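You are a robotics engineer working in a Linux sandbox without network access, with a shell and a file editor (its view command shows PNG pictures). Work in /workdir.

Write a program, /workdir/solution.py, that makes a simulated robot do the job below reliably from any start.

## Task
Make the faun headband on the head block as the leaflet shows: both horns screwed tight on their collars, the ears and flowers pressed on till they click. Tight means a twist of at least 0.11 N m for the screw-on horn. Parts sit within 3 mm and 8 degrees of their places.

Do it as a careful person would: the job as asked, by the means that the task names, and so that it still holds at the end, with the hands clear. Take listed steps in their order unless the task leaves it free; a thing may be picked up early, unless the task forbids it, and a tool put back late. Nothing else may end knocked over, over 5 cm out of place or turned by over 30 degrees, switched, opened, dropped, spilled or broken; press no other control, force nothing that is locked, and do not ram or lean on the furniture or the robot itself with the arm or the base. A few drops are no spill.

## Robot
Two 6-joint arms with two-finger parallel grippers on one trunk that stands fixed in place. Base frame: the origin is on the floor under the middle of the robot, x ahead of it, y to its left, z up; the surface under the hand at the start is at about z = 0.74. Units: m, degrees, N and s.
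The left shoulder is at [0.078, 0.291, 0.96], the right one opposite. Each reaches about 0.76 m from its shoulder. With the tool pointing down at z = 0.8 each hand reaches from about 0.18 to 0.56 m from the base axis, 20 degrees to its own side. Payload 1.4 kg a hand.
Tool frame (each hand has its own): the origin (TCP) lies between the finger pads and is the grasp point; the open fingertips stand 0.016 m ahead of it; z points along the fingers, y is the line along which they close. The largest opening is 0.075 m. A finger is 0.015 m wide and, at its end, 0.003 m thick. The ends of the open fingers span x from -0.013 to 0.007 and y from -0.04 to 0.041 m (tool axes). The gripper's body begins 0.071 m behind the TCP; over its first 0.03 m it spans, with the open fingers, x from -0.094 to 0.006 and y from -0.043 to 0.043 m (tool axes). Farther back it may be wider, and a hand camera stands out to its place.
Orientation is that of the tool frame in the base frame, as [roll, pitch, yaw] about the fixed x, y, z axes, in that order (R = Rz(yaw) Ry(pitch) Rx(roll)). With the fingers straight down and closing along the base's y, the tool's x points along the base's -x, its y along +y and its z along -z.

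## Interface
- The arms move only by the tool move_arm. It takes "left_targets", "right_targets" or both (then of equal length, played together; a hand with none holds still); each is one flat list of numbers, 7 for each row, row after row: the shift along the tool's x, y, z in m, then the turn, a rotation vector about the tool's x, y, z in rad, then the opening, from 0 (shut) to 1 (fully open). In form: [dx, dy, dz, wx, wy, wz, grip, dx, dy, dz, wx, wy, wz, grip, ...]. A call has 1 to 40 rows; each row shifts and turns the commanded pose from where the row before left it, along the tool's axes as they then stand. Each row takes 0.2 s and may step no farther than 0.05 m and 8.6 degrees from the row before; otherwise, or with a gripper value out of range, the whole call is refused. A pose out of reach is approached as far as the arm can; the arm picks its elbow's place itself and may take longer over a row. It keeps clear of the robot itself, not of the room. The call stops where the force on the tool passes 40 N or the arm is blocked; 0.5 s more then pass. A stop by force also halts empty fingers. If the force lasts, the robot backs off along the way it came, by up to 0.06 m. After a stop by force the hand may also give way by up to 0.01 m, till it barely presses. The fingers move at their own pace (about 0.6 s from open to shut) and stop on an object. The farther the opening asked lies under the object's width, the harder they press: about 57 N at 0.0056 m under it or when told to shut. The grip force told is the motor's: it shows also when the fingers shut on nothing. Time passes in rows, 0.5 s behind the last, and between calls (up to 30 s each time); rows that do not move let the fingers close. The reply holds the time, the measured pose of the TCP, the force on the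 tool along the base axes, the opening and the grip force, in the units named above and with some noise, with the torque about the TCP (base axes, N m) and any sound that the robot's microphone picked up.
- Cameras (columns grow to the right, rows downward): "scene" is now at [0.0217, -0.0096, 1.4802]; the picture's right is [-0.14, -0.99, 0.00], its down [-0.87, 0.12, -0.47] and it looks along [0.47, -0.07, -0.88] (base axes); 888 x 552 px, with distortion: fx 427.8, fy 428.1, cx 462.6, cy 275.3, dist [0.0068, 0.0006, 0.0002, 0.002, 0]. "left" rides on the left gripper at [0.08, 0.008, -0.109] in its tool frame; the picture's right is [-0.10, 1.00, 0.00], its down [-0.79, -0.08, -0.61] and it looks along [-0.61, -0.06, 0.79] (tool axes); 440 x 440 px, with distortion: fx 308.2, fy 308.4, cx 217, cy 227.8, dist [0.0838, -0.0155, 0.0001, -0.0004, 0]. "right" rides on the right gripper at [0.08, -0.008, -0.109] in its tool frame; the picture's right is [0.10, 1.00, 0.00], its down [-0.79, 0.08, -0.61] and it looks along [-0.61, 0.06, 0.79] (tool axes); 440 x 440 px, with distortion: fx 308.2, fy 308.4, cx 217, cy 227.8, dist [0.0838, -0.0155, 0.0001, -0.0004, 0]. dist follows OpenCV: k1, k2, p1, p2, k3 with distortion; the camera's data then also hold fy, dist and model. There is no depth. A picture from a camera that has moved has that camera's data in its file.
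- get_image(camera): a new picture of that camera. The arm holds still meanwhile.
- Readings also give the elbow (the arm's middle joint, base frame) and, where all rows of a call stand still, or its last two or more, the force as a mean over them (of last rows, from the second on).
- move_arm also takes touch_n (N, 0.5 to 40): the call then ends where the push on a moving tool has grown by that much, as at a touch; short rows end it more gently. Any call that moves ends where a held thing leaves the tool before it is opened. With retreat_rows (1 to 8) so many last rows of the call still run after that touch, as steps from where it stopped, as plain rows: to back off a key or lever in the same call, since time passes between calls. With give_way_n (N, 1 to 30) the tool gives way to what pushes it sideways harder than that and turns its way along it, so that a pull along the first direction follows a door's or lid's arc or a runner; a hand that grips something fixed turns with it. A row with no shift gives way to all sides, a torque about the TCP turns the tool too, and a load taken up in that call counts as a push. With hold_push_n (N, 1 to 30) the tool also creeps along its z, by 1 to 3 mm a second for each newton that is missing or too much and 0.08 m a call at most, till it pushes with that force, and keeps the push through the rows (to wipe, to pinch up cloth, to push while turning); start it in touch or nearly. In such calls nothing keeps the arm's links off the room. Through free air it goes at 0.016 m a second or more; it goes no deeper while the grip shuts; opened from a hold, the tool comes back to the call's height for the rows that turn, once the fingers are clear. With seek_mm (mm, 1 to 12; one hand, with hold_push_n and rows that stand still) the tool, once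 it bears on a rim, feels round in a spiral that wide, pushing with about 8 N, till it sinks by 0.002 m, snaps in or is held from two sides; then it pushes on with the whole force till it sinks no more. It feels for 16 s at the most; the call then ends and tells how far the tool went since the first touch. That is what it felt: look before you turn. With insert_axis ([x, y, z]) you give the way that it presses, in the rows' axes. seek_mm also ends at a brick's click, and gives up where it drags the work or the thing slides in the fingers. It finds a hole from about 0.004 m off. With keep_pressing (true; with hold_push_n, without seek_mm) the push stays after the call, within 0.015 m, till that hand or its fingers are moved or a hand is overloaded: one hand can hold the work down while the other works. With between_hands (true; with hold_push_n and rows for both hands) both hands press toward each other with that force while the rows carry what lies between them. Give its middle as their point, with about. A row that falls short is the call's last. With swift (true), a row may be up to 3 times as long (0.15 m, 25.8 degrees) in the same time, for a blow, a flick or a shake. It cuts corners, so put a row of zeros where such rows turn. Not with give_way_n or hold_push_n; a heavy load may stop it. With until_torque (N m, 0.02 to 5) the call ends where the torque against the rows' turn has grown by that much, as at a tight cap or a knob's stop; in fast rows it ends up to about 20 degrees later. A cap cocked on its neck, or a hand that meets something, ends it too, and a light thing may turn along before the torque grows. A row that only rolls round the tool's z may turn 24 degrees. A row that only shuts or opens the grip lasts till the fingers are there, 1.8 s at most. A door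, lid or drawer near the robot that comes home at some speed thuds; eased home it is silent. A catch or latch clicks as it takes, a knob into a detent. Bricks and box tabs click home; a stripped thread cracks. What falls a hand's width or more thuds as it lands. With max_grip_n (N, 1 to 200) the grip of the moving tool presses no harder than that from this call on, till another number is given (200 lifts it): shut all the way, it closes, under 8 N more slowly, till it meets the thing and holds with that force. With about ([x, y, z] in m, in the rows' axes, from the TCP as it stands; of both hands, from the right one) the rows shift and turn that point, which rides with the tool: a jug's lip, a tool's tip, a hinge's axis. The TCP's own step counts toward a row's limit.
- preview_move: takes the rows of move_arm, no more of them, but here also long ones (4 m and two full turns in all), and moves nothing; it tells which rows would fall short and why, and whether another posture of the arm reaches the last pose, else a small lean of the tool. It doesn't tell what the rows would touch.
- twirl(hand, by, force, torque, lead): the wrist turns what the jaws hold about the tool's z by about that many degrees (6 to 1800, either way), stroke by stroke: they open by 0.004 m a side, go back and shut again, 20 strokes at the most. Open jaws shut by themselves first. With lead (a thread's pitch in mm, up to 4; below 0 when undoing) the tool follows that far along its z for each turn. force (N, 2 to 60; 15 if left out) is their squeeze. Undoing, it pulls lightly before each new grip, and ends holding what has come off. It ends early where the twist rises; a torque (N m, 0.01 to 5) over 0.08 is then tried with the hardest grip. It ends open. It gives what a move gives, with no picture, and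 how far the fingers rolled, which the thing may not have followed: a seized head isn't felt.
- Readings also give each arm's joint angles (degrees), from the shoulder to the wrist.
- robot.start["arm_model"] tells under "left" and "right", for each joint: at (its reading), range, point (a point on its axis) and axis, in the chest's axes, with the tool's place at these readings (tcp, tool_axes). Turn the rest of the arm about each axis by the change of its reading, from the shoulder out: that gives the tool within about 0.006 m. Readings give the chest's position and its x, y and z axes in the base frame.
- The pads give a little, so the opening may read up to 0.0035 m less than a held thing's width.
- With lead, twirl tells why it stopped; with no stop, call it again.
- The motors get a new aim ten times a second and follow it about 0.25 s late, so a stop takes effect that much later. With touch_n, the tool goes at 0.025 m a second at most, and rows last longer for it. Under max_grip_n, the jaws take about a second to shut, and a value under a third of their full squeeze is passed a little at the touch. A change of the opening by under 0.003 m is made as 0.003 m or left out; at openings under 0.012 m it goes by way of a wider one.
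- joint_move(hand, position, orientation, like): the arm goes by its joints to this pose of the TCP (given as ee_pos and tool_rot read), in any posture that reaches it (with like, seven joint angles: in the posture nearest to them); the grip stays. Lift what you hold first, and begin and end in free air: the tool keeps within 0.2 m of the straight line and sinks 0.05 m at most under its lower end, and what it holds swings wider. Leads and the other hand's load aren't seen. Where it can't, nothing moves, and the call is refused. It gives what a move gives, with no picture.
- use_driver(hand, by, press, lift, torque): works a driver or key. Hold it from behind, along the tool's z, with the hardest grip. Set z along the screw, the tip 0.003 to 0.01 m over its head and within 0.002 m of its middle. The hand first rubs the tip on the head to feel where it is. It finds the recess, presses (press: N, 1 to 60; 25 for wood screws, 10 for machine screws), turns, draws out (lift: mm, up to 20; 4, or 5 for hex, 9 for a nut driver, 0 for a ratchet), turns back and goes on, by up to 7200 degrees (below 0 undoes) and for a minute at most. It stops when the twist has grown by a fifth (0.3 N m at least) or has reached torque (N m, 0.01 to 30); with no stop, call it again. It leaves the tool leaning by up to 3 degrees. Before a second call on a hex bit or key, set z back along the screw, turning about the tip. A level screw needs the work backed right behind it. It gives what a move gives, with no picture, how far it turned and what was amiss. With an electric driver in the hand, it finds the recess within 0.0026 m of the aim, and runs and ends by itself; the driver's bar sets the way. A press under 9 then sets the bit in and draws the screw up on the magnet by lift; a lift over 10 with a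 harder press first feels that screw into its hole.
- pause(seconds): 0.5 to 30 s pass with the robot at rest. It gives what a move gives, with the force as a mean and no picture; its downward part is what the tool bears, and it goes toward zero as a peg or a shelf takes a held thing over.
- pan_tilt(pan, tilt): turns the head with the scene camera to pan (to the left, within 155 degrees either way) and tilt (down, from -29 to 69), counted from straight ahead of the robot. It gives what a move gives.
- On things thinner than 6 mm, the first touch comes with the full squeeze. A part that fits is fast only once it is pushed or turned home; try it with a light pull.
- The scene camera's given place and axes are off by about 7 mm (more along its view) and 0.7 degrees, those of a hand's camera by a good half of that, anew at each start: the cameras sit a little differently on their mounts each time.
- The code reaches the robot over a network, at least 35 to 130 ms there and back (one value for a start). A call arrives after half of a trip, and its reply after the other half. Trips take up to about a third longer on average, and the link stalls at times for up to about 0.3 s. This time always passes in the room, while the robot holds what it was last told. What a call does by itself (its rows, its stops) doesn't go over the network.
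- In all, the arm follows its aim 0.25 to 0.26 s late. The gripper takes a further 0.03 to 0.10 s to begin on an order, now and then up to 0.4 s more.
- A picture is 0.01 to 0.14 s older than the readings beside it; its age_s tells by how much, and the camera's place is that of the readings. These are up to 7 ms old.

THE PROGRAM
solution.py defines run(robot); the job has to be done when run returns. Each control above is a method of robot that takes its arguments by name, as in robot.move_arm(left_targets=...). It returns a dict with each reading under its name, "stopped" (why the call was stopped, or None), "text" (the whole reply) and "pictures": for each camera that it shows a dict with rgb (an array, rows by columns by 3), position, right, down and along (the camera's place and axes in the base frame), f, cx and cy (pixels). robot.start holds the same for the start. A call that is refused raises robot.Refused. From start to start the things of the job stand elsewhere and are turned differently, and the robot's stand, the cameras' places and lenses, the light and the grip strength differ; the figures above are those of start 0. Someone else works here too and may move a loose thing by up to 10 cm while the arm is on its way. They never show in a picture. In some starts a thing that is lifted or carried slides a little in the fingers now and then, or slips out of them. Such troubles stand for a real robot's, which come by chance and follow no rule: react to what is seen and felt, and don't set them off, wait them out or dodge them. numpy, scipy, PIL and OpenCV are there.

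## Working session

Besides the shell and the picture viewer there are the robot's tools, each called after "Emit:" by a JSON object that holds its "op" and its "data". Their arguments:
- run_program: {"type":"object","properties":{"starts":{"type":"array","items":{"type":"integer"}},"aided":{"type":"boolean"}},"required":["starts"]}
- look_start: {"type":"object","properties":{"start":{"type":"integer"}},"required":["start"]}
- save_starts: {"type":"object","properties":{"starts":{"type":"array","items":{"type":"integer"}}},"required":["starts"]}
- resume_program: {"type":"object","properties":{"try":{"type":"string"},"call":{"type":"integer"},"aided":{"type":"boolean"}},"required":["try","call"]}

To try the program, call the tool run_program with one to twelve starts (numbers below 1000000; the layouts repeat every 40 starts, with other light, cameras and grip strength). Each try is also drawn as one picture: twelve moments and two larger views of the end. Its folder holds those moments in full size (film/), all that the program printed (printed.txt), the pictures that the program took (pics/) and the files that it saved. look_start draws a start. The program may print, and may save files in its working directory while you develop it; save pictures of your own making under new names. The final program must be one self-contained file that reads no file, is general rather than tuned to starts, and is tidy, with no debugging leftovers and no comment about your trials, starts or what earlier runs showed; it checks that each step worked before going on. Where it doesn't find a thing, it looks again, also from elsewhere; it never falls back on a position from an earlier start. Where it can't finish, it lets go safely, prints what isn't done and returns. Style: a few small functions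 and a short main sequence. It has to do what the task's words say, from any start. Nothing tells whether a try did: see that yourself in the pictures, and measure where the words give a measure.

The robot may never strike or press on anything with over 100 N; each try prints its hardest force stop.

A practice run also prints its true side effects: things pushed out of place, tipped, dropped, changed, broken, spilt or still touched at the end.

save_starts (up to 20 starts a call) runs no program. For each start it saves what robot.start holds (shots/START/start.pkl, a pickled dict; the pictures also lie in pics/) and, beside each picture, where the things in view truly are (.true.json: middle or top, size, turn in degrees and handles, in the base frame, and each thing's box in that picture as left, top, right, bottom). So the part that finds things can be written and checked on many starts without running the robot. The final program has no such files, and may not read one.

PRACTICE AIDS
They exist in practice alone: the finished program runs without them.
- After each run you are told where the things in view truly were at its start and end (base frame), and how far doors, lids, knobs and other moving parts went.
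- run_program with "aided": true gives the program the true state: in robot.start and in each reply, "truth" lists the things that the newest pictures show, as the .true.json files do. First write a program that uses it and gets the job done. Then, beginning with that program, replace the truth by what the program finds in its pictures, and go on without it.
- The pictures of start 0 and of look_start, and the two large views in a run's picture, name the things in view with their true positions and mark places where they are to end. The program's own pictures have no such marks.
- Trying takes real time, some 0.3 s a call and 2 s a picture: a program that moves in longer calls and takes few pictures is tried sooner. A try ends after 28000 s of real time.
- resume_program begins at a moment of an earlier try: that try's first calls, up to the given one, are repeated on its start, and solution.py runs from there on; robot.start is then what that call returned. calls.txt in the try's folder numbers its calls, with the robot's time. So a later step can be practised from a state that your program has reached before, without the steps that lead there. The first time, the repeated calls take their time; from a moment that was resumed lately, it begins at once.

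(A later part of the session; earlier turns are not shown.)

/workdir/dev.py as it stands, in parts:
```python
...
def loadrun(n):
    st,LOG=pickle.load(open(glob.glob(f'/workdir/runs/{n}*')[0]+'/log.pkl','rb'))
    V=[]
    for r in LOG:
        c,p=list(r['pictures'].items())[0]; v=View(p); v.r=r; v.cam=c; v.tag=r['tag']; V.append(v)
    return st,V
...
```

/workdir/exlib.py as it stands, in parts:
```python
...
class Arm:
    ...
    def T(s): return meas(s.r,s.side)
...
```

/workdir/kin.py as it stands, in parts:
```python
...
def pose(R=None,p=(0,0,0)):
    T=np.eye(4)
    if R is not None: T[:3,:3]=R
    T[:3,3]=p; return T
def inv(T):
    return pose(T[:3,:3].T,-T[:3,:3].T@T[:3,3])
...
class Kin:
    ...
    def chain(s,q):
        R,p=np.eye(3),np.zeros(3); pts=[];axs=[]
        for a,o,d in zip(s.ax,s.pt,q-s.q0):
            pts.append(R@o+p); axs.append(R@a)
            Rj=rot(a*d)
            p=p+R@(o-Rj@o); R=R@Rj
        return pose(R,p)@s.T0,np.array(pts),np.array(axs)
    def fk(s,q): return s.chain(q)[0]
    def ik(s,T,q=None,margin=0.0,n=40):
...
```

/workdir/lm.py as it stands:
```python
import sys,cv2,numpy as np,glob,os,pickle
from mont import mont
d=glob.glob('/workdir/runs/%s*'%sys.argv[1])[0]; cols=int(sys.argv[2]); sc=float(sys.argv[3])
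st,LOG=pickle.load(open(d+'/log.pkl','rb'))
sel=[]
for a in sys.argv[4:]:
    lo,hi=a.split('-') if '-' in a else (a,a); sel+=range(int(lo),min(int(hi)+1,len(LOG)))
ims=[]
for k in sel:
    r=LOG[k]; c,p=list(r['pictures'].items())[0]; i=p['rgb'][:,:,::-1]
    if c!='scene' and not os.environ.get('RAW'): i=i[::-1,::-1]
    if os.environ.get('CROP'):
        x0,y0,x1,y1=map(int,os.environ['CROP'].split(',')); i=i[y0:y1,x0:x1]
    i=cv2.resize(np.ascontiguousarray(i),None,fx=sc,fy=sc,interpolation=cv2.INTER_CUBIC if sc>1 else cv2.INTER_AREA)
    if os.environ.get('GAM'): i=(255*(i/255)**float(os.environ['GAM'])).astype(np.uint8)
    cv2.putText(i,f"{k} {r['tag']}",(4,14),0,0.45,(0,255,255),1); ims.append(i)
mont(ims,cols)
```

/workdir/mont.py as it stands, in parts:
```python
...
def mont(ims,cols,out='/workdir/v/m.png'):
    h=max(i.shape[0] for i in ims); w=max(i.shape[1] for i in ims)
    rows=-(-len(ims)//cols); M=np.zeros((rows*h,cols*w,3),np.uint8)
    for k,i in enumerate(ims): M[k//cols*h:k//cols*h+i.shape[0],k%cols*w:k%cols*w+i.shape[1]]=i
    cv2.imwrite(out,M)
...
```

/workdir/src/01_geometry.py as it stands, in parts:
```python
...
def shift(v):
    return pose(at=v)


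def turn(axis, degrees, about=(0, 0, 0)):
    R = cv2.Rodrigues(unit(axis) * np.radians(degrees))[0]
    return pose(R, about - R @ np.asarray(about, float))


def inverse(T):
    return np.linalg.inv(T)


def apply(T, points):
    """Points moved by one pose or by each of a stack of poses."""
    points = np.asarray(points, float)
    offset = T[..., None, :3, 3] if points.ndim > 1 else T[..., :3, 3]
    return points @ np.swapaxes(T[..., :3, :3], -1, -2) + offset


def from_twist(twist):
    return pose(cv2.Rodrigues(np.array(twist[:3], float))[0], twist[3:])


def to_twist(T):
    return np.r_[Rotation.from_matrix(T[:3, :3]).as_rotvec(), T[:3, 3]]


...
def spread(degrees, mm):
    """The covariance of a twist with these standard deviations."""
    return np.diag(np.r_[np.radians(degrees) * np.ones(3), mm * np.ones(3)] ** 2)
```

View /workdir/v/m.png

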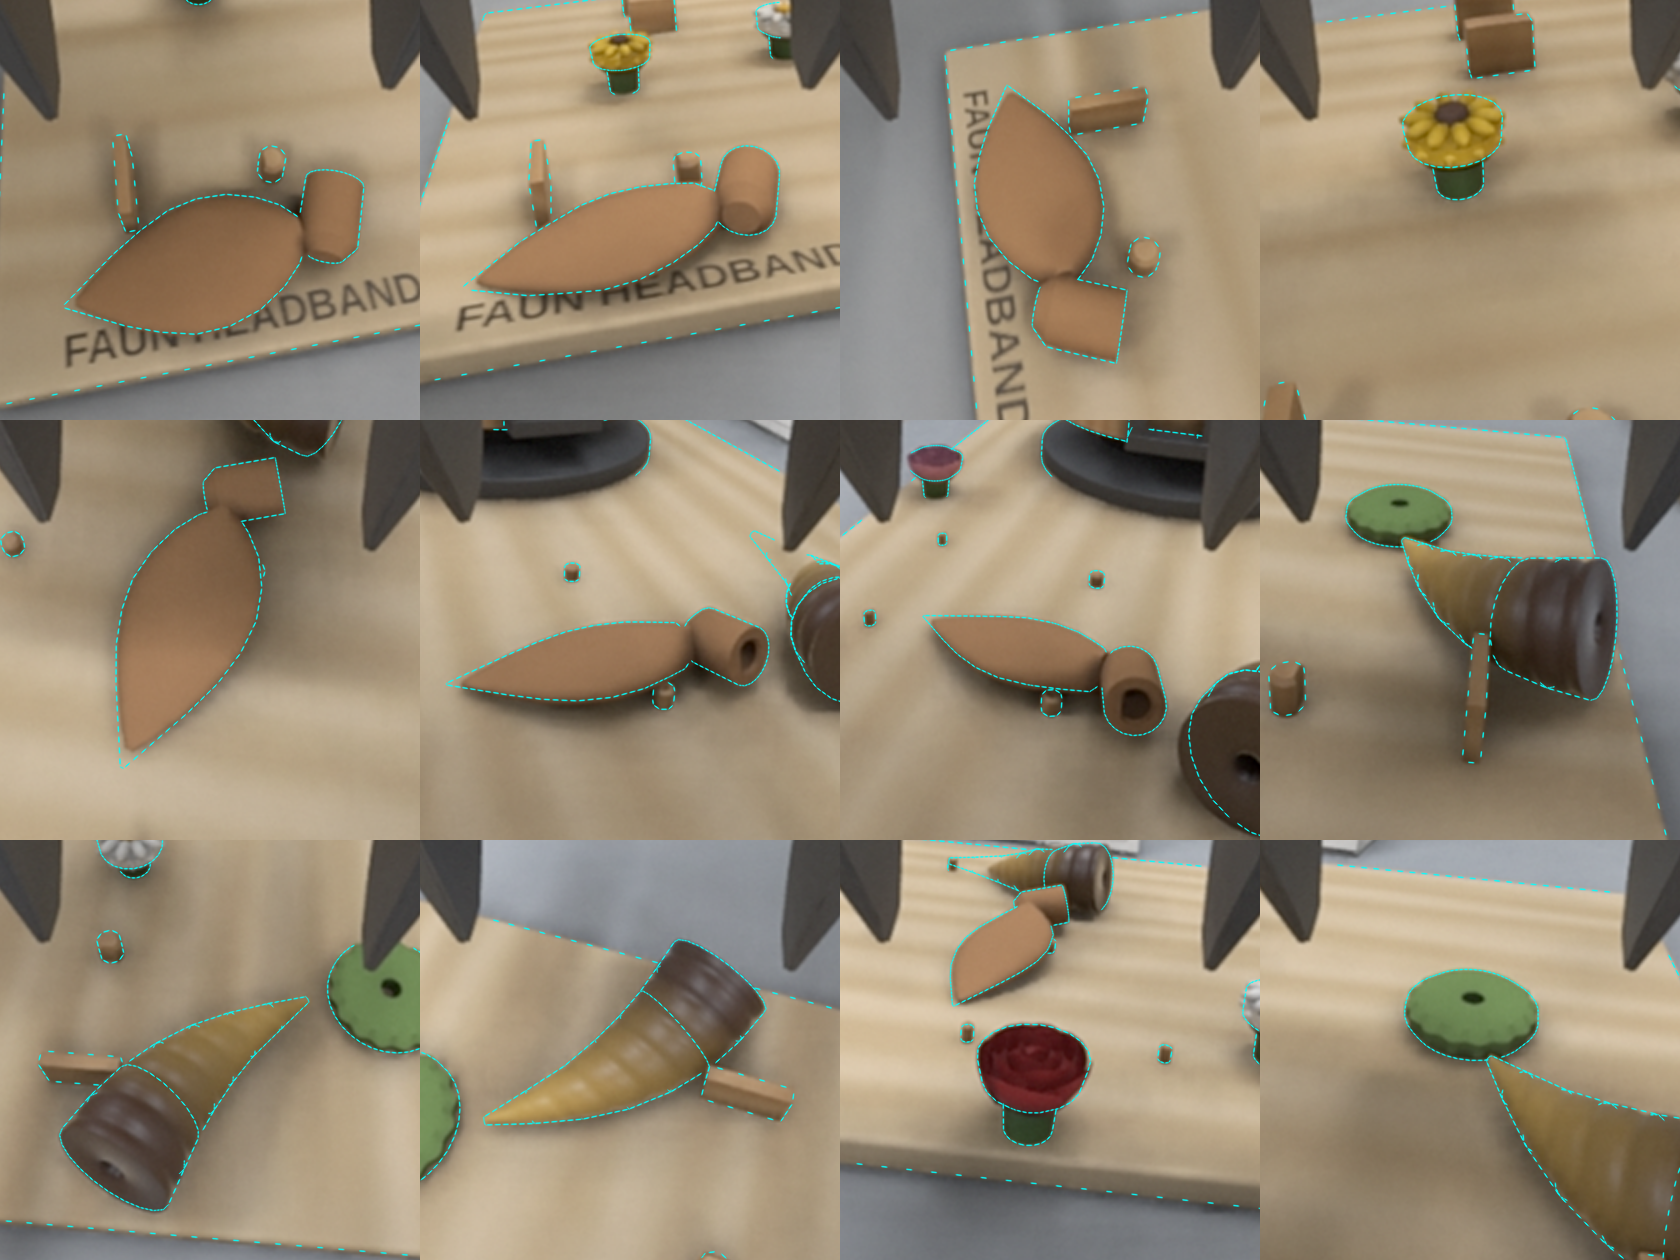

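```bash
cd /workdir; cat > k1.py <<'E'
exec(open('dev.py').read())
import kin
st,V=loadrun('005')
poses,ms=pickle.load(open('g2.pkl','rb'))
for v,(p,H) in zip(V,poses): v.pose=p; v.H=H
def mm(T): T=T.copy(); T[:3,3]*=1e3; return T
for cam in ('left','right'):
    K=kin.Kin(st,cam); W=[v for v in V if v.cam==cam]
    for v in W:
        v.q=v.r['q']; v.T=mm(v.r['T']); v.X=inverse(v.T)@v.read
        C,pts,axs=K.chain(v.q); v.pts,v.axs=pts*1e3,axs
        v.qc=K.ik(v.r['cmd'],v.q)[0]
        ms_=[(1.5,(pts[1]+pts[2])/2,1),(1.0,(pts[2]+pts[3])/2,2),(0.47,(pts[3]+pts[4])/2,3),(0.4,pts[5],4),(0.7,apply(C,[-0.03,0,-0.08]),5)]
        v.tau=np.array([sum(m*9.81*np.cross(c-pts[j],-Z)@axs[j] for m,c,l in ms_ if l>=j) for j in range(6)])
        v.L=np.linalg.cholesky(np.linalg.inv(np.linalg.inv(v.H+1e-3*np.eye(6))*4+spread(0.1,0.3))).T
    print(cam,np.std([to_twist(inverse(W[0].X)@v.X) for v in W],0))
    def pred(v,dq,mount):
        return mm(K.fk(v.q+dq))@inverse(mm(K.fk(v.q)))@v.read@from_twist(mount)
    def res(x): return np.concatenate([v.L@to_twist(inverse(v.pose)@pred(v,x[:6]+x[12:18]*v.tau,x[6:12])) for v in W]+[x[6:9]/0.007,x[9:12]/4,x[12:]/0.1])
    r=least_squares(res,np.zeros(18),loss='soft_l1'); x=r.x
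    print('off',np.degrees(x[:6]),'mount',np.degrees(x[6:9]),x[9:12],'comp deg/Nm',np.degrees(x[12:]),'rms',r.fun.std())
    for v in W:
        d0=x[:6]+x[12:18]*v.tau
        rr=least_squares(lambda d:np.r_[v.L@to_twist(inverse(v.pose)@pred(v,d0+d,x[6:12])),d/0.02],np.zeros(6))
        e=pred(v,d0,x[6:12])@inverse(v.X); t=v.pose@inverse(v.X)
        print('%-18s'%v.tag,np.degrees(rr.x),(e-t)[:3,3].round(1),v.tau[1:].round(1),np.degrees(v.qc-v.q).round(1))
E
python3 k1.py
```

```text
left [0.   0.   0.   0.21 0.15 0.16]
off [ 0.5   2.12 -2.44  2.42  1.   -3.56] mount [0.29 0.14 0.08] [ 0.08 -0.75  2.93] comp deg/Nm [-0.   -0.08  0.09  0.45 -1.61  0.08] rms 3.1499290782993854
band -120 0 0.19   [-0.38  0.38 -0.69  0.57 -0.18 -0.14] [-1.3 -1.6 -0.5] [ 8.4  5.2  0.1 -0.1  0. ] [ 0.3  0.9  0.3 -0.5  0.4 -0.6]
band -90 0 0.19    [-0.29  0.5  -0.98  0.66 -0.23 -0.32] [-2.1 -0.7 -0.9] [ 9.2  5.2  0.1 -0.1  0. ] [ 0.   1.3 -1.1  0.6  0.4  0.5]
band -90 30 0.20   [ 0.1   0.33 -0.7   0.55  0.35  0.03] [-0.9 -0.4 -0.8] [8.4 5.2 0.1 0.3 0. ] [-0.4  0.5  0.4 -0.4 -0.7 -0.4]
band -60 0 0.19    [-0.32  0.85 -1.25  0.82 -0.18 -0.22] [-2.1 -1.1  0.3] [10.1  5.1 -0.  -0.1 -0. ] [ 0.1 -1.3 -0.2 -0.   0.4  0.2]
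band -60 30 0.20   [ 0.11  0.04  0.03 -0.05  0.31 -0.01] [-0.  -0.3  0.5] [ 7.   5.4  0.5  0.2 -0. ] [-0.3 -1.   0.3 -0.5 -0.9 -0.4]
band -30 0 0.19    [-0.39  0.82 -1.67  1.01 -0.15 -0.24] [-3.1 -1.6 -1.6] [10.2  5.1  0.  -0.  -0. ] [ 0.3  1.5 -1.5  0.6  0.4  0.3]
band -30 30 0.20   [ 0.06 -0.15  0.44 -0.48  0.17 -0.15] [ 0.2 -0.2  1. ] [ 6.   5.7  0.8  0.1 -0. ] [-0.5 -1.2  0.6 -0.5 -0.6 -0.5]
band 0 0 0.19      [-0.29  0.84 -1.77  1.07 -0.08 -0.15] [-3.1 -1.2 -2. ] [10.3  5.1  0.   0.  -0. ] [ 0.3  1.6 -1.5  0.8  0.5  0.3]
band 0 30 0.20     [-0.29 -0.11  0.49 -0.52 -0.23 -0.37] [ 0.1 -1.5  1.4] [ 6.   5.7  0.8 -0.1 -0. ] [ 0.3 -0.9  0.6 -0.5  0.5  0.3]
band 30 0 0.19     [ 0.11  0.64 -1.37  0.84  0.15 -0.1 ] [-2.1  0.6 -1.6] [ 9.9  5.1  0.   0.1 -0. ] [-0.2  1.4 -1.6  0.9 -0.5  0.5]
band 30 30 0.20    [-0.35  0.02  0.29 -0.35 -0.29 -0.46] [-0.1 -1.7  1.5] [ 7.   5.5  0.5 -0.2  0. ] [ 0.6 -1.3  0.9 -0.7  1.   0.5]
band 60 0 0.19     [ 0.2   0.39 -0.89  0.6   0.18 -0.04] [-1.2  0.9 -1.3] [ 9.2  5.2  0.1  0.1 -0. ] [-0.2  1.5 -1.6  0.8 -0.5  0.7]
band 60 30 0.20    [-0.2   0.36 -0.46  0.48 -0.3  -0.04] [ 0.  -0.4  0.4] [ 8.4  5.2  0.2 -0.3 -0. ] [0.3 0.4 0.1 0.1 0.7 0.4]
band 90 0 0.19     [ 0.25  0.28 -0.65  0.66  0.25  0.05] [ 0.   0.9 -1. ] [ 8.6  5.2  0.1  0.1 -0. ] [-0.2  0.2  0.5 -0.4 -0.6  0.2]
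band -15 50 0.24   [-0.31  0.19  1.2  -2.13  0.01 -0.27] [-1.6 -1.4  3.6] [ 1.9  6.1  1.3  0.  -0. ] [ 0.5 -0.7  0.8 -0.9 -0.7 -0.7]
band -45 50 0.25   [ 0.4  -0.5   1.11 -1.58  0.37  0.61] [0.1 1.5 2.1] [3.4 5.6 0.9 0.3 0. ] [-0.5  0.8 -1.4  1.2 -1.4 -1.2]
band 15 50 0.24    [ 0.14 -1.87  1.07  0.06 -0.32  1.  ] [ 4.4 -0.7 -2.1] [ 3.5  5.7  0.9 -0.3 -0. ] [ 0.1  0.4  1.1 -1.   0.3 -0.6]
lear 0 0 0.17      [ 0.39  0.06 -0.68  0.87 -0.55  0.3 ] [-1.1  4.1 -2.7] [10.5  4.8  0.  -0.   0. ] [-0.1  1.2  0.8 -0.3 -0.5 -0.4]
lear 0 35 0.17     [ 0.67 -0.6   0.56 -0.24 -0.03  0.62] [ 0.5  5.1 -1.2] [6.4 4.6 1.  0.1 0. ] [-0.1  0.5  1.  -0.9 -0.3 -0.3]
lear 90 0 0.17     [ 0.71 -0.21  0.02  0.35 -0.4   0.41] [-0.9  6.1 -1.7] [ 9.4  4.6  0.1  0.1 -0. ] [-0.1  0.7  1.1 -0.7  0.3  0.3]
lear -90 0 0.17    [ 0.02  0.02 -0.35  0.61 -0.84  0.21] [ 0.3  2.6 -0.6] [ 8.7  4.3  0.1 -0.1 -0. ] [ 0.4 -1.6  1.  -0.8  0.5 -0.7]
lear -50 35 0.17   [ 0.62 -0.47  0.37 -0.15 -0.04  0.76] [ 0.1  4.6 -1.4] [7.9 4.5 0.4 0.3 0. ] [-0.1  0.9  0.8 -0.6 -0.7  0.2]
sun 0 0 0.18       [-0.04  0.37  0.27  0.38 -0.52 -0.02] [3.  1.4 3.6] [13.3  5.1  0.  -0.  -0. ] [0.7 1.  0.1 0.2 0.8 0.9]
sun 0 35 0.16      [ 0.44 -0.17  0.16  0.17 -0.09  0.36] [ 0.8  4.2 -0.2] [ 9.6  4.9  0.9  0.  -0. ] [-0.3 -1.9  0.8 -0.9 -0.4  0. ]
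right [0.   0.   0.   0.16 0.19 0.21]
off [ 0.66  1.26 -2.2   0.86  2.09  0.77] mount [ 0.43 -0.29 -0.13] [-1.59  3.07 -3.7 ] comp deg/Nm [-0.   -0.06  0.3   0.26 -1.3   0.16] rms 1.995999719922294
head 0 30 0.26     [-0.35  0.15  0.15 -0.28  0.04 -0.63] [-2.3  2.4  1.6] [10.   5.7  0.6 -0.2  0. ] [ 0.2  0.9 -0.7 -0.9  0.5  0.6]
head 30 30 0.26    [-0.03  0.1   0.19 -0.31  0.13 -0.47] [-0.8  0.7  1.5] [ 9.1  5.9  0.8 -0.1  0. ] [-0.2 -1.4  0.7 -0.9 -0.7 -0.8]
head 60 30 0.26    [-0.14 -0.05 -0.   -0.06  0.21 -0.39] [-1.4  1.4 -0.4] [9.3 5.9 0.8 0.1 0. ] [-0.1  1.1 -1.1  0.7 -0.5 -0.7]
head 90 30 0.26    [-0.08  0.28 -0.5   0.36  0.32 -0.23] [-1.5  1.2 -0. ] [11.2  5.6  0.5  0.2  0. ] [-0.3  0.9 -0.2 -0.  -0.9 -0.5]
rear 0 0 0.17      [ 0.13  0.58 -0.71  0.19  0.2   0.11] [-0.9 -0.7  1.7] [13.   5.  -0.1  0.   0. ] [-0.2 -1.5 -0.3 -0.2  0.2  0.4]
rear 0 35 0.17     [-0.33  0.11  0.15 -0.36 -0.25 -0.46] [-0.6  2.1  1.1] [ 9.1  4.8  0.9 -0.1  0. ] [ 0.5 -1.5  0.6 -0.9  0.5  0.6]
rear 90 0 0.18     [-0.17  0.37 -0.78  0.66 -0.14  0.06] [-0.9  0.8 -0.4] [11.8  5.1  0.1 -0.1  0. ] [ 0.1  1.4  0.4 -0.4 -0.5 -0.7]
rear -80 0 0.18    [ 0.07  0.34 -0.57  0.5   0.27 -0.05] [-0.3  0.2  0.4] [11.4  4.9  0.   0.1  0. ] [-0.  -1.5  0.3 -0.1 -0.5  0.9]
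rear 60 35 0.17    [-0.01  0.03 -0.2   0.12  0.06 -0.11] [-0.9  0.2 -0.6] [9.6 5.1 0.7 0.2 0. ] [-0.3  1.4  0.5 -0.8 -0.7 -0.7]
rear 100 35 0.18   [-0.01  0.39 -0.9   0.75  0.15 -0.1 ] [-1.   0.4 -0.7] [11.4  5.   0.   0.3  0. ] [-0.2  1.4  0.7 -0.3 -0.8 -0.6]
horn 0 0 0.17      [ 0.05  0.03 -0.37  0.24 -0.68 -0.  ] [-1.1 -2.2 -1.2] [12.   5.1  0.  -0.  -0. ] [-0.1  1.5  0.3 -0.4  0.3  0.2]
horn 0 35 0.17     [ 0.22 -0.13  0.45 -0.53 -0.27  0.17] [ 0.4 -2.5  0.5] [8.  4.7 0.9 0.  0. ] [-0.4 -1.6  1.  -1.2 -0.9 -0.4]
horn 90 0 0.17     [-0.14 -0.15 -0.14  0.31 -0.71  0.04] [ 0.2 -0.9 -1. ] [10.2  4.9  0.1 -0.1  0. ] [ 0.2  1.3  0.4 -0.5  0.  -1. ]
horn -80 0 0.17    [ 0.14 -0.07 -0.23  0.17 -0.5  -0.03] [-1.2 -2.2 -1.7] [10.9  4.9  0.1  0.1 -0. ] [-0.1  1.1 -0.5  0.1 -0.2  0.5]
horn 60 35 0.17    [ 0.14 -0.13  0.12 -0.07 -0.32  0.2 ] [-0.1 -2.  -0.6] [9.5 4.8 0.3 0.3 0. ] [-0.3  1.4  0.1 -0.  -0.9 -0.8]
horn -50 35 0.17   [-0.1  -0.28  0.08  0.21 -0.66  0.06] [ 0.6 -1.1 -0.8] [ 8.6  4.9  0.7 -0.2 -0. ] [ 0.   1.   0.4 -0.9  0.2  0.2]
red 0 0 0.16       [-0.04 -0.05 -0.04  0.08  0.25  0.13] [-0.3  0.8 -0.5] [10.3  4.7  0.   0.   0. ] [-0.   1.   0.7 -0.7 -0.8 -0.9]
red 0 35 0.15      [-0.21 -0.06  0.28 -0.48 -0.26 -0.41] [-0.2  0.9  0.3] [ 6.7  4.5  0.9 -0.1 -0. ] [ 0.   0.4  0.8 -0.7 -0.2 -0.2]
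red 60 35 0.14     [-0.05 -0.12  0.21 -0.11  0.1  -0.2 ] [0.4 0.8 0.1] [7.4 4.4 0.7 0.2 0. ] [-0.3  0.8  0.6 -0.5 -1.2 -0.7]
collar 0 5 0.16    [ 0.07  0.53 -0.63  0.2  -0.49 -0.08] [-0.6 -2.   1.6] [13.3  5.2  0.1 -0.  -0. ] [-0.2 -1.2 -1.2  0.4  0.   0.2]
collar 0 35 0.18   [ 0.1   0.01  0.07 -0.12 -0.35 -0.04] [-0.1 -1.7  0.3] [9.4 5.  0.9 0.  0. ] [-0.3 -1.5  0.7 -0.7 -0.7  0. ]
collar 60 35 0.18  [ 0.1  -0.01 -0.13  0.04 -0.22  0.16] [-0.7 -1.4 -0.9] [10.9  5.2  0.4  0.3  0. ] [-0.3  1.7 -0.1 -0.1 -1.1 -0.6]
```

```bash
cd /workdir; python3 - <<'E'
s=open('k1.py').read()
s=s[:s.index("    def res(x)")]+'''
    def feats(v): return np.array([np.ones(6),v.tau,np.sin(v.q-qm),np.cos(v.q-qm)-1,np.tanh(np.degrees(v.qc-v.q)/0.2),np.tanh(v.tau/0.1)])
    qm=np.mean([v.q for v in W],0)
    sg=np.radians([2,0.3,1.5,1.5,0.3,0.2])[:,None]*np.ones(6)
    def res(x): return np.concatenate([v.L@to_twist(inverse(v.pose)@pred(v,(x[6:].reshape(-1,6)*feats(v)).sum(0),x[:6])) for v in W]+[x[:3]/0.007,x[3:6]/4,x[6:]/sg.ravel()])
    r=least_squares(res,np.zeros(6+sg.size),loss='soft_l1'); x=r.x
    print('mount',np.degrees(x[:3]),x[3:6],'rms',r.fun.std()); print(np.degrees(x[6:]).reshape(-1,6))
    for v in W:
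        d0=(x[6:].reshape(-1,6)*feats(v)).sum(0)
        rr=least_squares(lambda d:np.r_[v.L@to_twist(inverse(v.pose)@pred(v,d0+d,x[:6])),d/0.02],np.zeros(6))
        e=pred(v,d0,x[:6])@inverse(v.X); t=v.pose@inverse(v.X)
        print('%-18s'%v.tag,np.degrees(rr.x),(e-t)[:3,3].round(1),np.degrees(v.q).round(0))
'''
open('k2.py','w').write(s)
E
python3 k2.py
```

```text
left [0.   0.   0.   0.21 0.15 0.16]
mount [0.12 0.1  0.15] [0.59 0.15 1.36] rms 1.6810717081770465
[[ 0.54 -1.59 -3.08  2.71  0.94 -3.47]
 [-0.    0.43  0.16 -0.61 -0.04  0.  ]
 [-1.22 -2.8   1.04  0.17 -0.25 -0.03]
 [-2.02 -0.23 -1.38  0.44 -0.27  0.  ]
 [-0.16 -0.1   0.12  0.04 -0.03 -0.14]
 [-0.   -0.01 -0.02  0.05 -0.09  0.  ]]
band -120 0 0.19   [-0.    0.01  0.08 -0.06  0.12 -0.28] [-0.2 -0.3  0.3] [ 22.  22.  91.  66.  90. -97.]
band -90 0 0.19    [-0.02  0.09  0.02  0.04  0.07 -0.16] [ 0.  -0.5  0.6] [ 22.  28.  83.  68.  90. -69.]
band -90 30 0.20   [ 0.02 -0.08  0.02 -0.09  0.07  0.09] [-0.3 -0.1 -0.4] [  2.  22.  91.  65.  61. -88.]
band -60 0 0.19    [ 0.02  0.19 -0.26  0.26  0.05 -0.07] [-0.  -0.1  0. ] [ 20.  36.  74.  72.  90. -41.]
band -60 30 0.20   [ 0.1  -0.21  0.19 -0.14  0.18  0.02] [ 0.3  0.1 -0.3] [  4.  10. 109.  44.  66. -52.]
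band -30 0 0.19    [-0.05  0.37 -0.74  0.52 -0.   -0.07] [-0.9 -0.2 -0.7] [ 16.  36.  70.  73.  90. -14.]
band -30 30 0.20   [ 0.1  -0.12  0.18 -0.13  0.22 -0.18] [ 0.3 -0.2  0.1] [ 11.   3. 119.  31.  81. -17.]
band 0 0 0.19      [-0.04  0.43 -0.91  0.61 -0.03  0.01] [-1.1  0.1 -1.1] [12. 36. 69. 73. 90. 12.]
band 0 30 0.20     [-0.   -0.03  0.17 -0.14 -0.09 -0.23] [ 0.4 -0.   0.6] [ 18.   2. 119.  31.  99.  16.]
band 30 0 0.19     [ 0.04  0.28 -0.53  0.33  0.06  0.05] [-0.8  0.3 -0.4] [10. 34. 74. 71. 90. 39.]
band 30 30 0.20    [-0.12 -0.11  0.29 -0.34 -0.06 -0.42] [-0.  -0.9  0.6] [ 24.  10. 109.  43. 113.  50.]
band 60 0 0.19     [ 0.03  0.09 -0.07  0.04  0.02  0.09] [-0.1  0.2  0.3] [ 7. 28. 83. 68. 90. 66.]
band 60 30 0.20    [-0.    0.1   0.07 -0.11  0.04 -0.1 ] [-0.  -0.1  0.9] [ 27.  22.  92.  64. 119.  86.]
band 90 0 0.19     [ 0.04  0.   -0.05  0.07  0.06  0.1 ] [-0.   0.1 -0.2] [ 7. 24. 90. 67. 91. 96.]
band -15 50 0.24   [ 0.03  1.29 -0.1  -1.37  0.12 -0.34] [-4.1  0.5  1.8] [ 13. -29. 153.   7.  90.  -0.]
band -45 50 0.25   [ 0.13  0.15  0.63 -1.5   0.1   0.86] [-1.5  0.6  2.2] [-13. -15. 141.  21.  50. -46.]
band 15 50 0.24    [ 0.2  -1.19  0.33  0.27 -0.01  0.59] [ 2.1  0.2 -3.3] [ 40. -15. 140.  19. 128.  43.]
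lear 0 0 0.17      [-0.14 -0.12 -0.37  0.64 -0.5   0.19] [ 0.1  0.4 -2.5] [-10.  42.  84.  53.  90. -10.]
lear 0 35 0.17     [ 0.14  0.05 -0.27  0.5   0.11  0.61] [ 0.1  1.1 -0.2] [-15.  12. 137.  -4.  82. -12.]
lear 90 0 0.17     [-0.17 -0.17  0.14  0.06 -0.47  0.59] [ 0.1  0.5 -0.9] [-21.  34.  98.  47.  90.  69.]
lear -90 0 0.17    [-0.03 -0.07 -0.08  0.08 -0.49  0.09] [-0.3  1.2 -0.3] [ -3.  31. 107.  44.  90. -92.]
lear -50 35 0.17   [-0.12 -0.36  0.36 -0.38 -0.35  1.09] [ 0.5  0.7 -1.2] [-24.  23. 117.  28.  57. -71.]
sun 0 0 0.18       [-0.26 -0.    0.02  0.23 -0.41  0.14] [ 1.  -0.8 -0.2] [-8. 73. 22. 84. 89. -8.]
sun 0 35 0.16      [-0.05 -0.39 -0.14  1.04 -0.01  0.43] [ 2.2  0.2 -2.1] [-10.  33. 109.   5.  85.  -8.]
right [0.   0.   0.   0.16 0.19 0.21]
mount [ 0.27 -0.29 -0.11] [-1.72  3.92 -4.72] rms 1.0904831752687953
[[ 0.57  0.04 -1.85  0.8   1.82  0.62]
 [-0.    0.09  0.2   0.11 -0.04 -0.  ]
 [-0.66 -1.02  0.31  0.31  0.12 -0.23]
 [-0.6  -1.9  -0.16  0.89 -0.97 -0.13]
 [-0.16 -0.08 -0.03 -0.08 -0.06  0.08]
 [-0.    0.   -0.01  0.13 -0.01 -0.01]]
head 0 30 0.26     [ 0.06  0.06  0.34 -0.43  0.31 -0.47] [-0.4  0.6  1.7] [ 48.  30.  77.  53. 111.  44.]
head 30 30 0.26    [ 0.17 -0.15  0.33 -0.33  0.33 -0.18] [ 0.4 -0.   0.3] [40. 22. 91. 39. 96. 10.]
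head 60 30 0.26    [ 0.13 -0.19  0.19 -0.01  0.39 -0.2 ] [ 0.5  0.5 -0.3] [ 31.  23.  87.  42.  76. -25.]
head 90 30 0.26    [ 0.13  0.15 -0.14  0.19  0.38 -0.17] [0.1 0.1 0.8] [ 25.  41.  58.  68.  64. -62.]
rear 0 0 0.17      [ 0.14  0.34 -0.59  0.34  0.41  0.26] [-0.5 -0.3  0.2] [14. 68. 40. 74. 90. 13.]
rear 0 35 0.17     [-0.03  0.1  -0.05 -0.03  0.06 -0.32] [-0.3  0.6  0.4] [ 18.  30. 114.   5. 100.  15.]
rear 90 0 0.18     [ 0.11  0.3  -0.41  0.38  0.28  0.01] [-0.1 -0.1  0.3] [ 22.  51.  65.  63.  90. -68.]
rear -80 0 0.18    [ 0.1   0.19 -0.34  0.28  0.2   0.07] [-0.3 -0.2  0.1] [ 8. 49. 73. 59. 90. 87.]
rear 60 35 0.17    [ 0.04  0.06 -0.16  0.09  0.12  0.03] [-0.5 -0.  -0.2] [  7.  32. 104.  20.  64. -46.]
rear 100 35 0.18   [ 0.02  0.21 -0.39  0.3   0.03 -0.08] [-0.5 -0.1 -0. ] [  4.  48.  71.  63.  56. -97.]
horn 0 0 0.17      [-0.12  0.01 -0.1   0.15 -0.35  0.11] [ 0.1 -0.1 -0.3] [-6. 53. 61. 64. 90. -6.]
horn 0 35 0.17     [-0.02 -0.14  0.22 -0.21 -0.05  0.43] [ 0.4 -0.4 -0.2] [ -8.  22. 124.   1.  86.  -6.]
horn 90 0 0.17     [-0.03 -0.13  0.08 -0.02 -0.21 -0.07] [ 0.1 -0.3 -0.4] [  1.  39.  88.  52.  90. -88.]
horn -80 0 0.17    [-0.12 -0.02 -0.09  0.07 -0.51  0.17] [-0.6 -0.3 -0.8] [-14.  44.  79.  56.  90.  65.]
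horn 60 35 0.17    [-0.12 -0.17  0.31 -0.37 -0.37  0.29] [ 0.1 -0.3 -0.3] [-17.  33. 100.  37.  57. -74.]
horn -50 35 0.17   [-0.19 -0.21  0.    0.24 -0.45  0.19] [ 0.4  0.1 -0.8] [  1.  26. 113.  17. 116.  46.]
red 0 0 0.16       [ 0.1   0.02  0.12 -0.07  0.38  0.44] [0.4 0.2 0.6] [14. 40. 87. 51. 91. 15.]
red 0 35 0.15      [-0.02  0.12 -0.02 -0.14 -0.06 -0.14] [-0.4 -0.   0.4] [ 20.  15. 135.  -4. 102.  17.]
red 60 35 0.14     [ 0.06  0.    0.06 -0.06  0.2  -0.03] [0.1 0.2 0.3] [ 11.  20. 128.   7.  65. -43.]
collar 0 5 0.16    [-0.08  0.27 -0.57  0.35 -0.22  0.04] [-0.4 -0.1 -0.3] [-2. 71. 37. 69. 90. -2.]
collar 0 35 0.18   [-0.07 -0.02 -0.1   0.22 -0.12  0.14] [ 0.1  0.1 -0.3] [ -2.  31. 111.   5.  89.  -2.]
collar 60 35 0.18  [-0.1  -0.08  0.08 -0.19 -0.25  0.24] [-0.3  0.1 -0.5] [-12.  42.  85.  40.  58. -68.]
```

```bash
cd /workdir; cat > src/03_kin.py <<'E'


# ---------------------------------------------------------------- kinematics

SHOULDER_OUT, UPPER_ARM, FOREARM, FOREARM_BEND, WRIST = 20.0, 264.0, 252.24, np.radians(13.76), 74.1
TOOL = np.array([44.0, 0, 166.2])
LIMITS = np.radians([(-120, 120), (-60, 118), (19, 170), (-88, 88), (-88, 88), (-118, 118)])


def spin(axis, radians):
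    """Rotation matrices about base axis 0, 1 or 2."""
    i, j = (axis + 1) % 3, (axis + 2) % 3
    R = np.zeros(np.shape(radians) + (3, 3))
    R[..., axis, axis] = 1
    R[..., i, i] = R[..., j, j] = np.cos(radians)
    R[..., j, i], R[..., i, j] = np.sin(radians), -np.sin(radians)
    return R


def chain(base, q):
    """The tool's pose and a point and the axis of each joint, for one or many postures."""
    q = np.moveaxis(np.asarray(q, float), -1, 0)
    swing = spin(2, q[0])
    pitched = swing @ spin(1, q[1] + q[2] + q[3])
    R = pitched @ spin(0, q[4]) @ spin(2, q[5])
    shoulder = base + SHOULDER_OUT * swing[..., 0]
    elbow = shoulder + UPPER_ARM * (swing @ spin(1, q[1]))[..., 2]
    wrist = elbow + FOREARM * (swing @ spin(1, q[1] + q[2] - FOREARM_BEND))[..., 2]
    hub = wrist + WRIST * pitched[..., 2]
    T = np.zeros(R.shape[:-2] + (4, 4))
    T[..., :3, :3], T[..., :3, 3], T[..., 3, 3] = R, hub + R @ TOOL, 1
    points = np.stack([base + 0 * hub, shoulder, elbow, wrist, hub, hub], -2)
    axes = np.stack([swing[..., 2], *[swing[..., 1]] * 3, pitched[..., 0], R[..., 2]], -2)
    return T, points, axes


def posture(base, T):
    """The joint angles for one or many tool poses."""
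    R = T[..., :3, :3]
    x, y, z = np.moveaxis(T[..., :3, 3] - R @ TOOL - base, -1, 0)
    swing = np.arctan2(y, x)
    M = spin(2, -swing) @ R
    pitch = np.arctan2(M[..., 0, 2], M[..., 2, 2]) % (2 * np.pi)
    out, up = np.hypot(x, y) - SHOULDER_OUT - WRIST * np.sin(pitch), z - WRIST * np.cos(pitch)
    bend = np.arccos(np.clip((out ** 2 + up ** 2 - UPPER_ARM ** 2 - FOREARM ** 2) / (2 * UPPER_ARM * FOREARM), -1, 1))
    lift = np.arctan2(out, up) - np.arctan2(FOREARM * np.sin(bend), UPPER_ARM + FOREARM * np.cos(bend))
    elbow = bend + FOREARM_BEND
    return np.stack([swing, lift, elbow, pitch - lift - elbow, -np.arcsin(np.clip(M[..., 1, 2], -1, 1)),
                     np.arctan2(M[..., 1, 0], M[..., 1, 1])], -1)


def room(q):
    """Degrees left to the nearest joint limit; below zero the posture is out of reach."""
    return np.degrees(np.minimum(q - LIMITS[:, 0], LIMITS[:, 1] - q).min(-1))


def jacobian(base, q, at):
    """Turn and shift of the point `at`, in base axes, for each joint's radian."""
    _, points, axes = chain(base, q)
    return np.vstack([axes.T, np.cross(axes, at - points).T])
E
cat > ex3.py <<'E'
import pickle,time
np.set_printoptions(precision=2,suppress=True,linewidth=170)
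DOWN=np.diag([-1.,1,-1,1])
def orient(at,yaw,tilt,roll=0): return shift(at)@turn(Z,yaw)@turn(Y,-tilt)@DOWN@turn(Z,roll)
LOG=[];REC=[]
class Arm:
    def __init__(s,robot,side):
        s.robot,s.side,s.r=robot,side,robot.start
        m=robot.start['arm_model'][side]['point']; s.base=1e3*(np.r_[m[0][:2],m[1][2]]+robot.start['chest position'])
        s.base=s.base.round(0)
        s.cmd=s.T; s.grip=1.0
        print(side,np.degrees(s.q),s.r[side+'_joint angles'])
    @property
    def T(s): return pose(Rotation.from_euler('xyz',s.r[s.side+'_tool_rot'],degrees=True).as_matrix(),1e3*np.array(s.r[s.side+'_ee_pos']))
    @property
    def q(s): return posture(s.base,s.T)
    @property
    def qc(s): return posture(s.base,s.cmd)
    def send(s,qs,tag='',**kw):
        rows=[]
        for T in chain(s.base,qs)[0]:
            t=to_twist(inverse(s.cmd)@T); s.cmd=T; rows.append([*t[3:]/1e3,*t[:3],s.grip])
        for i in range(0,len(rows),40):
            s.r=s.robot.move_arm(**{s.side+'_targets':[float(x) for r in rows[i:i+40] for x in r]},**kw)
            if s.r['stopped']: print('STOP',s.r['stopped'])
        REC.append(dict(tag=tag,side=s.side,qc=s.qc,q=s.q,T=s.T,cmd=s.cmd,F=s.r[s.side+'_ft_force'],M=s.r[s.side+'_wrist_torque'],j=s.r[s.side+'_joint angles'],t=s.r['t'],w=s.r[s.side+'_width'],g=s.r[s.side+'_finger_force']))
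    def go(s,T,tag='go'):
        q1=posture(s.base,T); q0=s.qc
        if room(q1)<1: print('unreachable',np.degrees(q1)); return False
        n=int(np.degrees(abs(q1-q0).sum())/6)+2
        s.send([q0+(q1-q0)*(i+1)/n for i in range(n)]+[q1],tag); return True
    def shot(s,tag,other=None):
        r=dict(s.robot.get_image(camera=s.side)); r.update(tag=tag,q=s.q,T=s.T,cmd=s.cmd,side=s.side,w=s.r[s.side+'_width'])
        if other: r.update(oT=other.T,ow=other.r[other.side+'_width'])
        LOG.append(r)
E
cat > ex3b.py <<'E'
def run(robot):
    t0=time.time()
    L,R=Arm(robot,'left'),Arm(robot,'right')
    for A,s in ((L,1),(R,-1)):
        A.go(orient((330,s*300,1000),0,0))
    for A,s in ((L,1),(R,-1)):
        A.go(orient((330,s*200,900),0,0))
        for g in (1,0.6,0.3,0.1,0,1):
            A.grip=g; A.send([A.qc]); A.shot(f'own {g}')
        A.go(orient((330,s*300,1000),0,0))
    print('t',time.time()-t0)
    L.go(orient((380,110,1080),-60,55))
    for yaw,tilt,roll in [(0,60,0),(0,70,90),(0,70,-90),(45,70,0),(45,70,90),(45,70,-90),(90,80,0),(20,30,0)]:
        if R.go(orient((470,-40,1050),yaw,tilt,roll)): L.shot(f'other {yaw} {tilt} {roll}',R)
    L.go(orient((330,300,1000),0,0))
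    print('t',time.time()-t0)
    R.go(orient((470,-60,950),30,35)); q0=R.qc
    for a in np.r_[np.arange(0,1.6,0.08),np.arange(1.6,-1.6,-0.08),np.arange(-1.6,1.6,0.08)]:
        R.send([q0+a*np.radians([0.5,1.5,1.2,0.8,0.7,0.7])],'ramp')
    print('t',time.time()-t0)
    rng=np.random.default_rng(0)
    for k in range(24):
        q=q0+np.radians(rng.normal(0,0.7,6))
        hold=(1,2,3)[k%3]; n=min(38//hold,20)
        amps=np.repeat(np.linspace(1.4,0.5,n)*(-1)**np.arange(n),hold)
        R.send([q+a*np.radians([0.5,1.5,1.2,0.8,0.7,0.7])*[1,1,-1,1,1,1] for a in np.r_[amps,0,0]],f'dither{hold}')
    print('t',time.time()-t0)
    pickle.dump((robot.start,LOG),open('log.pkl','wb')); pickle.dump(REC,open('rec.pkl','wb'))
E
cat src/01*.py src/03*.py ex3.py ex3b.py > solution.py
```

```text
(no output)
```

Emit:
{"op": "run_program", "data": {"starts": [31,22,36]}}

```text
start 31: the program ran to its end; ended at 365 s after 175 calls; force stops 0; side effects: none; picture: runs/006_start31/film.png
truly, at the start (base frame, m): vine headband middle [0.638, 0.327, 0.811], turned -178.0 degrees; moss collar middle [0.486, -0.169, 0.754], turned -80.0 degrees; moss collar middle [0.381, -0.006, 0.75], turned -86.0 degrees; screw-on horn middle [0.525, -0.291, 0.761], turned -177.0 degrees; left faun ear middle [0.404, 0.432, 0.753], turned 35.0 degrees; screw-on horn middle [0.656, -0.225, 0.761], turned -54.0 degrees; right faun ear middle [0.571, -0.371, 0.754], turned -30.0 degrees; red rose middle [0.416, -0.189, 0.761], turned 126.0 degrees; white daisy middle [0.461, 0.324, 0.761], turned 35.0 degrees; white daisy middle [0.412, 0.126, 0.761], turned 178.0 degrees; pink rose middle [0.637, 0.16, 0.761], turned -99.0 degrees; pink rose middle [0.396,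 0.06, 0.761], turned -11.0 degrees; yellow sunflower middle [0.683, 0.208, 0.753], turned 88.0 degrees; dial thermometer middle [0.638, -0.505, 0.801], turned -90.0 degrees; filling funnel middle [0.638, -0.6, 0.808], turned -90.0 degrees
truly, at the end (base frame, m): vine headband middle [0.638, 0.327, 0.811], turned -178.0 degrees; moss collar middle [0.486, -0.169, 0.754], turned -80.0 degrees; moss collar middle [0.381, -0.006, 0.75], turned -86.0 degrees; screw-on horn middle [0.525, -0.291, 0.761], turned -177.0 degrees; left faun ear middle [0.404, 0.432, 0.753], turned 35.0 degrees; screw-on horn middle [0.656, -0.225, 0.761], turned -54.0 degrees; right faun ear middle [0.571, -0.371, 0.754], turned -30.0 degrees; red rose middle [0.416, -0.189, 0.761], turned 126.0 degrees; white daisy middle [0.461, 0.324, 0.761], turned 35.0 degrees; white daisy middle [0.412, 0.126, 0.761], turned 178.0 degrees; pink rose middle [0.637, 0.16, 0.761], turned -99.0 degrees; pink rose middle [0.396, 0.06, 0.761], turned -11.0 degrees; yellow sunflower middle [0.683, 0.208, 0.753], turned 88.0 degrees; head block middle [0.53, 0.025, 0.824], turned -90.0 degrees; headband board middle [0.53, 0.025, 0.754], turned -90.0 degrees; headband leaflet middle [0.83, 0.031, 0.873], turned -98.0 degrees
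left [33.53  5.39 89.5  85.25 -0.69 32.83] [-33.5, 5.5, 0.0, 89.4, 85.3, 90.7, -32.8]
right [-32.67   5.69  89.21  85.     0.53 -32.07] [-32.7, 5.7, 0.0, 89.2, 85.0, 90.5, -32.1]
t 28.115986347198486
t 80.94658660888672
t 137.9715383052826
t 254.26128816604614

start 22: the program ran to its end; ended at 369 s after 175 calls; force stops 0; side effects: none; picture: runs/006_start22/film.png
truly, at the start (base frame, m): vine headband middle [0.543, 0.293, 0.815], turned -34.0 degrees; moss collar middle [0.412, -0.186, 0.754], turned -92.0 degrees; moss collar middle [0.668, -0.073, 0.753], turned -166.0 degrees; screw-on horn middle [0.463, -0.469, 0.754], turned -147.0 degrees; left faun ear middle [0.416, 0.409, 0.751], turned -157.0 degrees; screw-on horn middle [0.634, -0.269, 0.761], turned 91.0 degrees; right faun ear middle [0.421, -0.455, 0.751], turned 122.0 degrees; red rose middle [0.403, -0.055, 0.761], turned 163.0 degrees; white daisy middle [0.384, 0.1, 0.752], turned -59.0 degrees; white daisy middle [0.489, -0.342, 0.761], turned -179.0 degrees; pink rose middle [0.407, 0.308, 0.761], turned -64.0 degrees; pink rose middle [0.632, -0.151, 0.761], turned 146.0 degrees; yellow sunflower middle [0.642, 0.066, 0.761], turned -101.0 degrees; head block middle [0.53, -0.025, 0.824], turned -90.0 degrees; headband board middle [0.53, -0.025, 0.754], turned -90.0 degrees
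truly, at the end (base frame, m): vine headband middle [0.543, 0.293, 0.815], turned -34.0 degrees; moss collar middle [0.412, -0.186, 0.754], turned -92.0 degrees; moss collar middle [0.668, -0.073, 0.753], turned -166.0 degrees; screw-on horn middle [0.463, -0.469, 0.754], turned -147.0 degrees; left faun ear middle [0.416, 0.409, 0.751], turned -157.0 degrees; screw-on horn middle [0.634, -0.269, 0.761], turned 91.0 degrees; right faun ear middle [0.421, -0.455, 0.751], turned 122.0 degrees; red rose middle [0.403, -0.055, 0.761], turned 163.0 degrees; white daisy middle [0.384, 0.1, 0.752], turned -59.0 degrees; white daisy middle [0.489, -0.342, 0.761], turned -179.0 degrees; pink rose middle [0.407, 0.308, 0.761], turned -64.0 degrees; pink rose middle [0.632, -0.151, 0.761], turned 146.0 degrees; yellow sunflower middle [0.642, 0.066, 0.761], turned -101.0 degrees; head block middle [0.53, -0.025, 0.824], turned -90.0 degrees; headband board middle [0.53, -0.025, 0.754], turned -90.0 degrees; headband leaflet middle [0.831, -0.006, 0.873], turned -85.0 degrees
left [-0.5   4.6  90.39 85.   -0.5   0.5 ] [0.5, 4.6, 0.0, 90.3, 85.0, 90.5, -0.5]
right [11.39  7.96 85.95 86.16 -0.73 11.19] [11.4, 8.0, 0.0, 85.9, 86.2, 89.3, 11.2]
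t 25.90826439857483
t 79.30874538421631
t 137.77236890792847
t 253.6944649219513

start 36: the program ran to its end; ended at 367 s after 175 calls; force stops 0; side effects: none; picture: runs/006_start36/film.png
truly, at the start (base frame, m): vine headband middle [0.591, 0.34, 0.815], turned -98.0 degrees; moss collar middle [0.458, -0.267, 0.754], turned 128.0 degrees; moss collar middle [0.347, 0.015, 0.754], turned 98.0 degrees; screw-on horn middle [0.318, -0.279, 0.752], turned -163.0 degrees; left faun ear middle [0.37, 0.122, 0.754], turned 80.0 degrees; screw-on horn middle [0.546, -0.288, 0.761], turned -172.0 degrees; right faun ear middle [0.406, -0.343, 0.754], turned 4.0 degrees; red rose middle [0.453, -0.188, 0.761], turned -125.0 degrees; white daisy middle [0.393, 0.374, 0.761], turned -93.0 degrees; white daisy middle [0.537, 0.208, 0.761], turned -141.0 degrees; pink rose middle [0.448, 0.31, 0.761], turned -105.0 degrees; pink rose middle [0.451, -0.051, 0.761], turned -94.0 degrees; yellow sunflower middle [0.498, 0.276, 0.761], turned 115.0 degrees; dial thermometer middle [0.588, -0.455, 0.801], turned -90.0 degrees; filling funnel middle [0.588, -0.55, 0.808], turned -90.0 degrees; cup rack middle [0.7, -0.52, 0.783], turned -90.0 degrees
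truly, at the end (base frame, m): vine headband middle [0.591, 0.34, 0.815], turned -98.0 degrees; moss collar middle [0.458, -0.267, 0.754], turned 128.0 degrees; moss collar middle [0.347, 0.015, 0.754], turned 98.0 degrees; screw-on horn middle [0.318, -0.279, 0.752], turned -163.0 degrees; left faun ear middle [0.37, 0.122, 0.754], turned 80.0 degrees; screw-on horn middle [0.546, -0.288, 0.761], turned -172.0 degrees; right faun ear middle [0.406, -0.343, 0.754], turned 4.0 degrees; red rose middle [0.453, -0.188, 0.761], turned -125.0 degrees; white daisy middle [0.393, 0.374, 0.761], turned -93.0 degrees; white daisy middle [0.537, 0.208, 0.761], turned -141.0 degrees; pink rose middle [0.448, 0.31, 0.761], turned -105.0 degrees; pink rose middle [0.451, -0.051, 0.761], turned -94.0 degrees; yellow sunflower middle [0.498, 0.276, 0.761], turned 115.0 degrees; head block middle [0.48, 0.075, 0.824], turned -90.0 degrees; headband board middle [0.48, 0.075, 0.754], turned -90.0 degrees; headband leaflet middle [0.771, 0.035, 0.873], turned -94.0 degrees
left [38.43  4.47 89.8  85.05 -0.23 37.83] [-38.4, 4.5, 0.0, 89.8, 85.1, 90.2, -37.9]
right [-0.13 26.86 93.66 59.58  0.6  -0.63] [-0.1, 26.8, 0.0, 93.7, 59.5, 90.6, -0.6]
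t 27.977851629257202
t 81.37348318099976
t 138.8311789035797
t 253.88997983932495
```

```bash
cd /workdir; cat > plot.py <<'E'
import cv2,numpy as np
def plot(series,size=(420,300),title=''):
    im=np.full((size[1],size[0],3),255,np.uint8)
    A=np.vstack([np.c_[x,y] for x,y in series]); lo,hi=A.min(0),A.max(0); hi=np.where(hi>lo,hi,lo+1)
    f=lambda P:np.c_[40+(P[:,0]-lo[0])/(hi[0]-lo[0])*(size[0]-50),size[1]-20-(P[:,1]-lo[1])/(hi[1]-lo[1])*(size[1]-40)].astype(np.int32)
    for u in np.linspace(0,1,5):
        v=lo+u*(hi-lo); p=f(v[None])[0]
        cv2.line(im,(p[0],20),(p[0],size[1]-20),(225,)*3); cv2.line(im,(40,p[1]),(size[0],p[1]),(225,)*3)
        cv2.putText(im,'%.3g'%v[0],(p[0]-20,size[1]-5),0,0.35,(0,0,0)); cv2.putText(im,'%.3g'%v[1],(0,p[1]),0,0.35,(0,0,0))
    for (x,y),c in zip(series,[(255,0,0),(0,150,0),(0,0,255),(200,0,200),(0,150,200),(0,0,0)]*9):
        P=f(np.c_[x,y]); cv2.polylines(im,[P],False,c)
        for p in P: cv2.circle(im,tuple(p),1,c,-1)
    cv2.putText(im,title,(50,14),0,0.45,(0,0,0)); return im
E
python3 - <<'E'
exec(open('/workdir/dev.py').read())
from plot import plot
R=[pickle.load(open(f'/workdir/runs/006_start{s}/rec.pkl','rb')) for s in (31,22,36)]
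ims=[]
for j in range(6):
    ims.append(plot([(np.degrees([r['qc'][j] for r in RR if r['tag']=='ramp']),np.degrees([r['q'][j] for r in RR if r['tag']=='ramp'])) for RR in R],(560,400),f'j{j}'))
mont(ims,3)
for RR in R:
  for h in (1,2,3):
    D=[r for r in RR if r['tag']==f'dither{h}']
    e=np.degrees([r['q']-r['qc'] for r in D]); p=np.array([(r['T']-r['cmd'])[:3,3] for r in D])
    print(h,e.mean(0),e.std(0),p.mean(0),p.std(0))
E
cp v/m.png v/p.png; python3 lm.py 006_start22 4 1 12-19 6-11 0 4
```

```text
1 [-0.18  0.17  0.09  0.26 -0.07 -0.19] [0.12 0.5  0.21 0.17 0.13 0.2 ] [-0.54 -1.97 -2.35] [1.28 0.71 3.73]
2 [-0.13  0.1   0.13  0.3  -0.04 -0.2 ] [0.07 0.14 0.25 0.19 0.08 0.04] [-0.98 -1.86 -2.17] [0.46 0.46 1.01]
3 [-0.18  0.07  0.22  0.18 -0.08 -0.2 ] [0.06 0.08 0.23 0.13 0.1  0.08] [-0.75 -2.07 -2.17] [0.82 0.3  1.07]
1 [-0.09  0.21  0.2   0.13  0.04 -0.18] [0.14 0.42 0.3  0.19 0.31 0.17] [-0.8  -1.59 -3.12] [1.67 1.08 4.34]
2 [-0.12  0.21  0.2   0.23 -0.16 -0.25] [0.08 0.19 0.28 0.18 0.07 0.07] [-1.21 -1.55 -3.28] [0.58 0.62 1.09]
3 [-0.13  0.02  0.26  0.23 -0.14 -0.27] [0.06 0.17 0.24 0.14 0.09 0.08] [-1.36 -1.76 -2.16] [0.57 0.42 1.66]
1 [-0.11  0.28 -0.    0.15  0.02 -0.12] [0.1  0.47 0.26 0.36 0.21 0.16] [-0.   -1.26 -2.44] [1.98 1.25 4.14]
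2 [-0.14  0.14  0.04  0.25 -0.06 -0.16] [0.1  0.13 0.35 0.22 0.08 0.11] [-0.47 -1.56 -1.84] [0.83 0.82 1.23]
3 [-0.13  0.17 -0.04  0.37 -0.15 -0.2 ] [0.08 0.13 0.17 0.1  0.1  0.1 ] [-0.71 -1.36 -1.76] [0.56 0.63 1.18]
```

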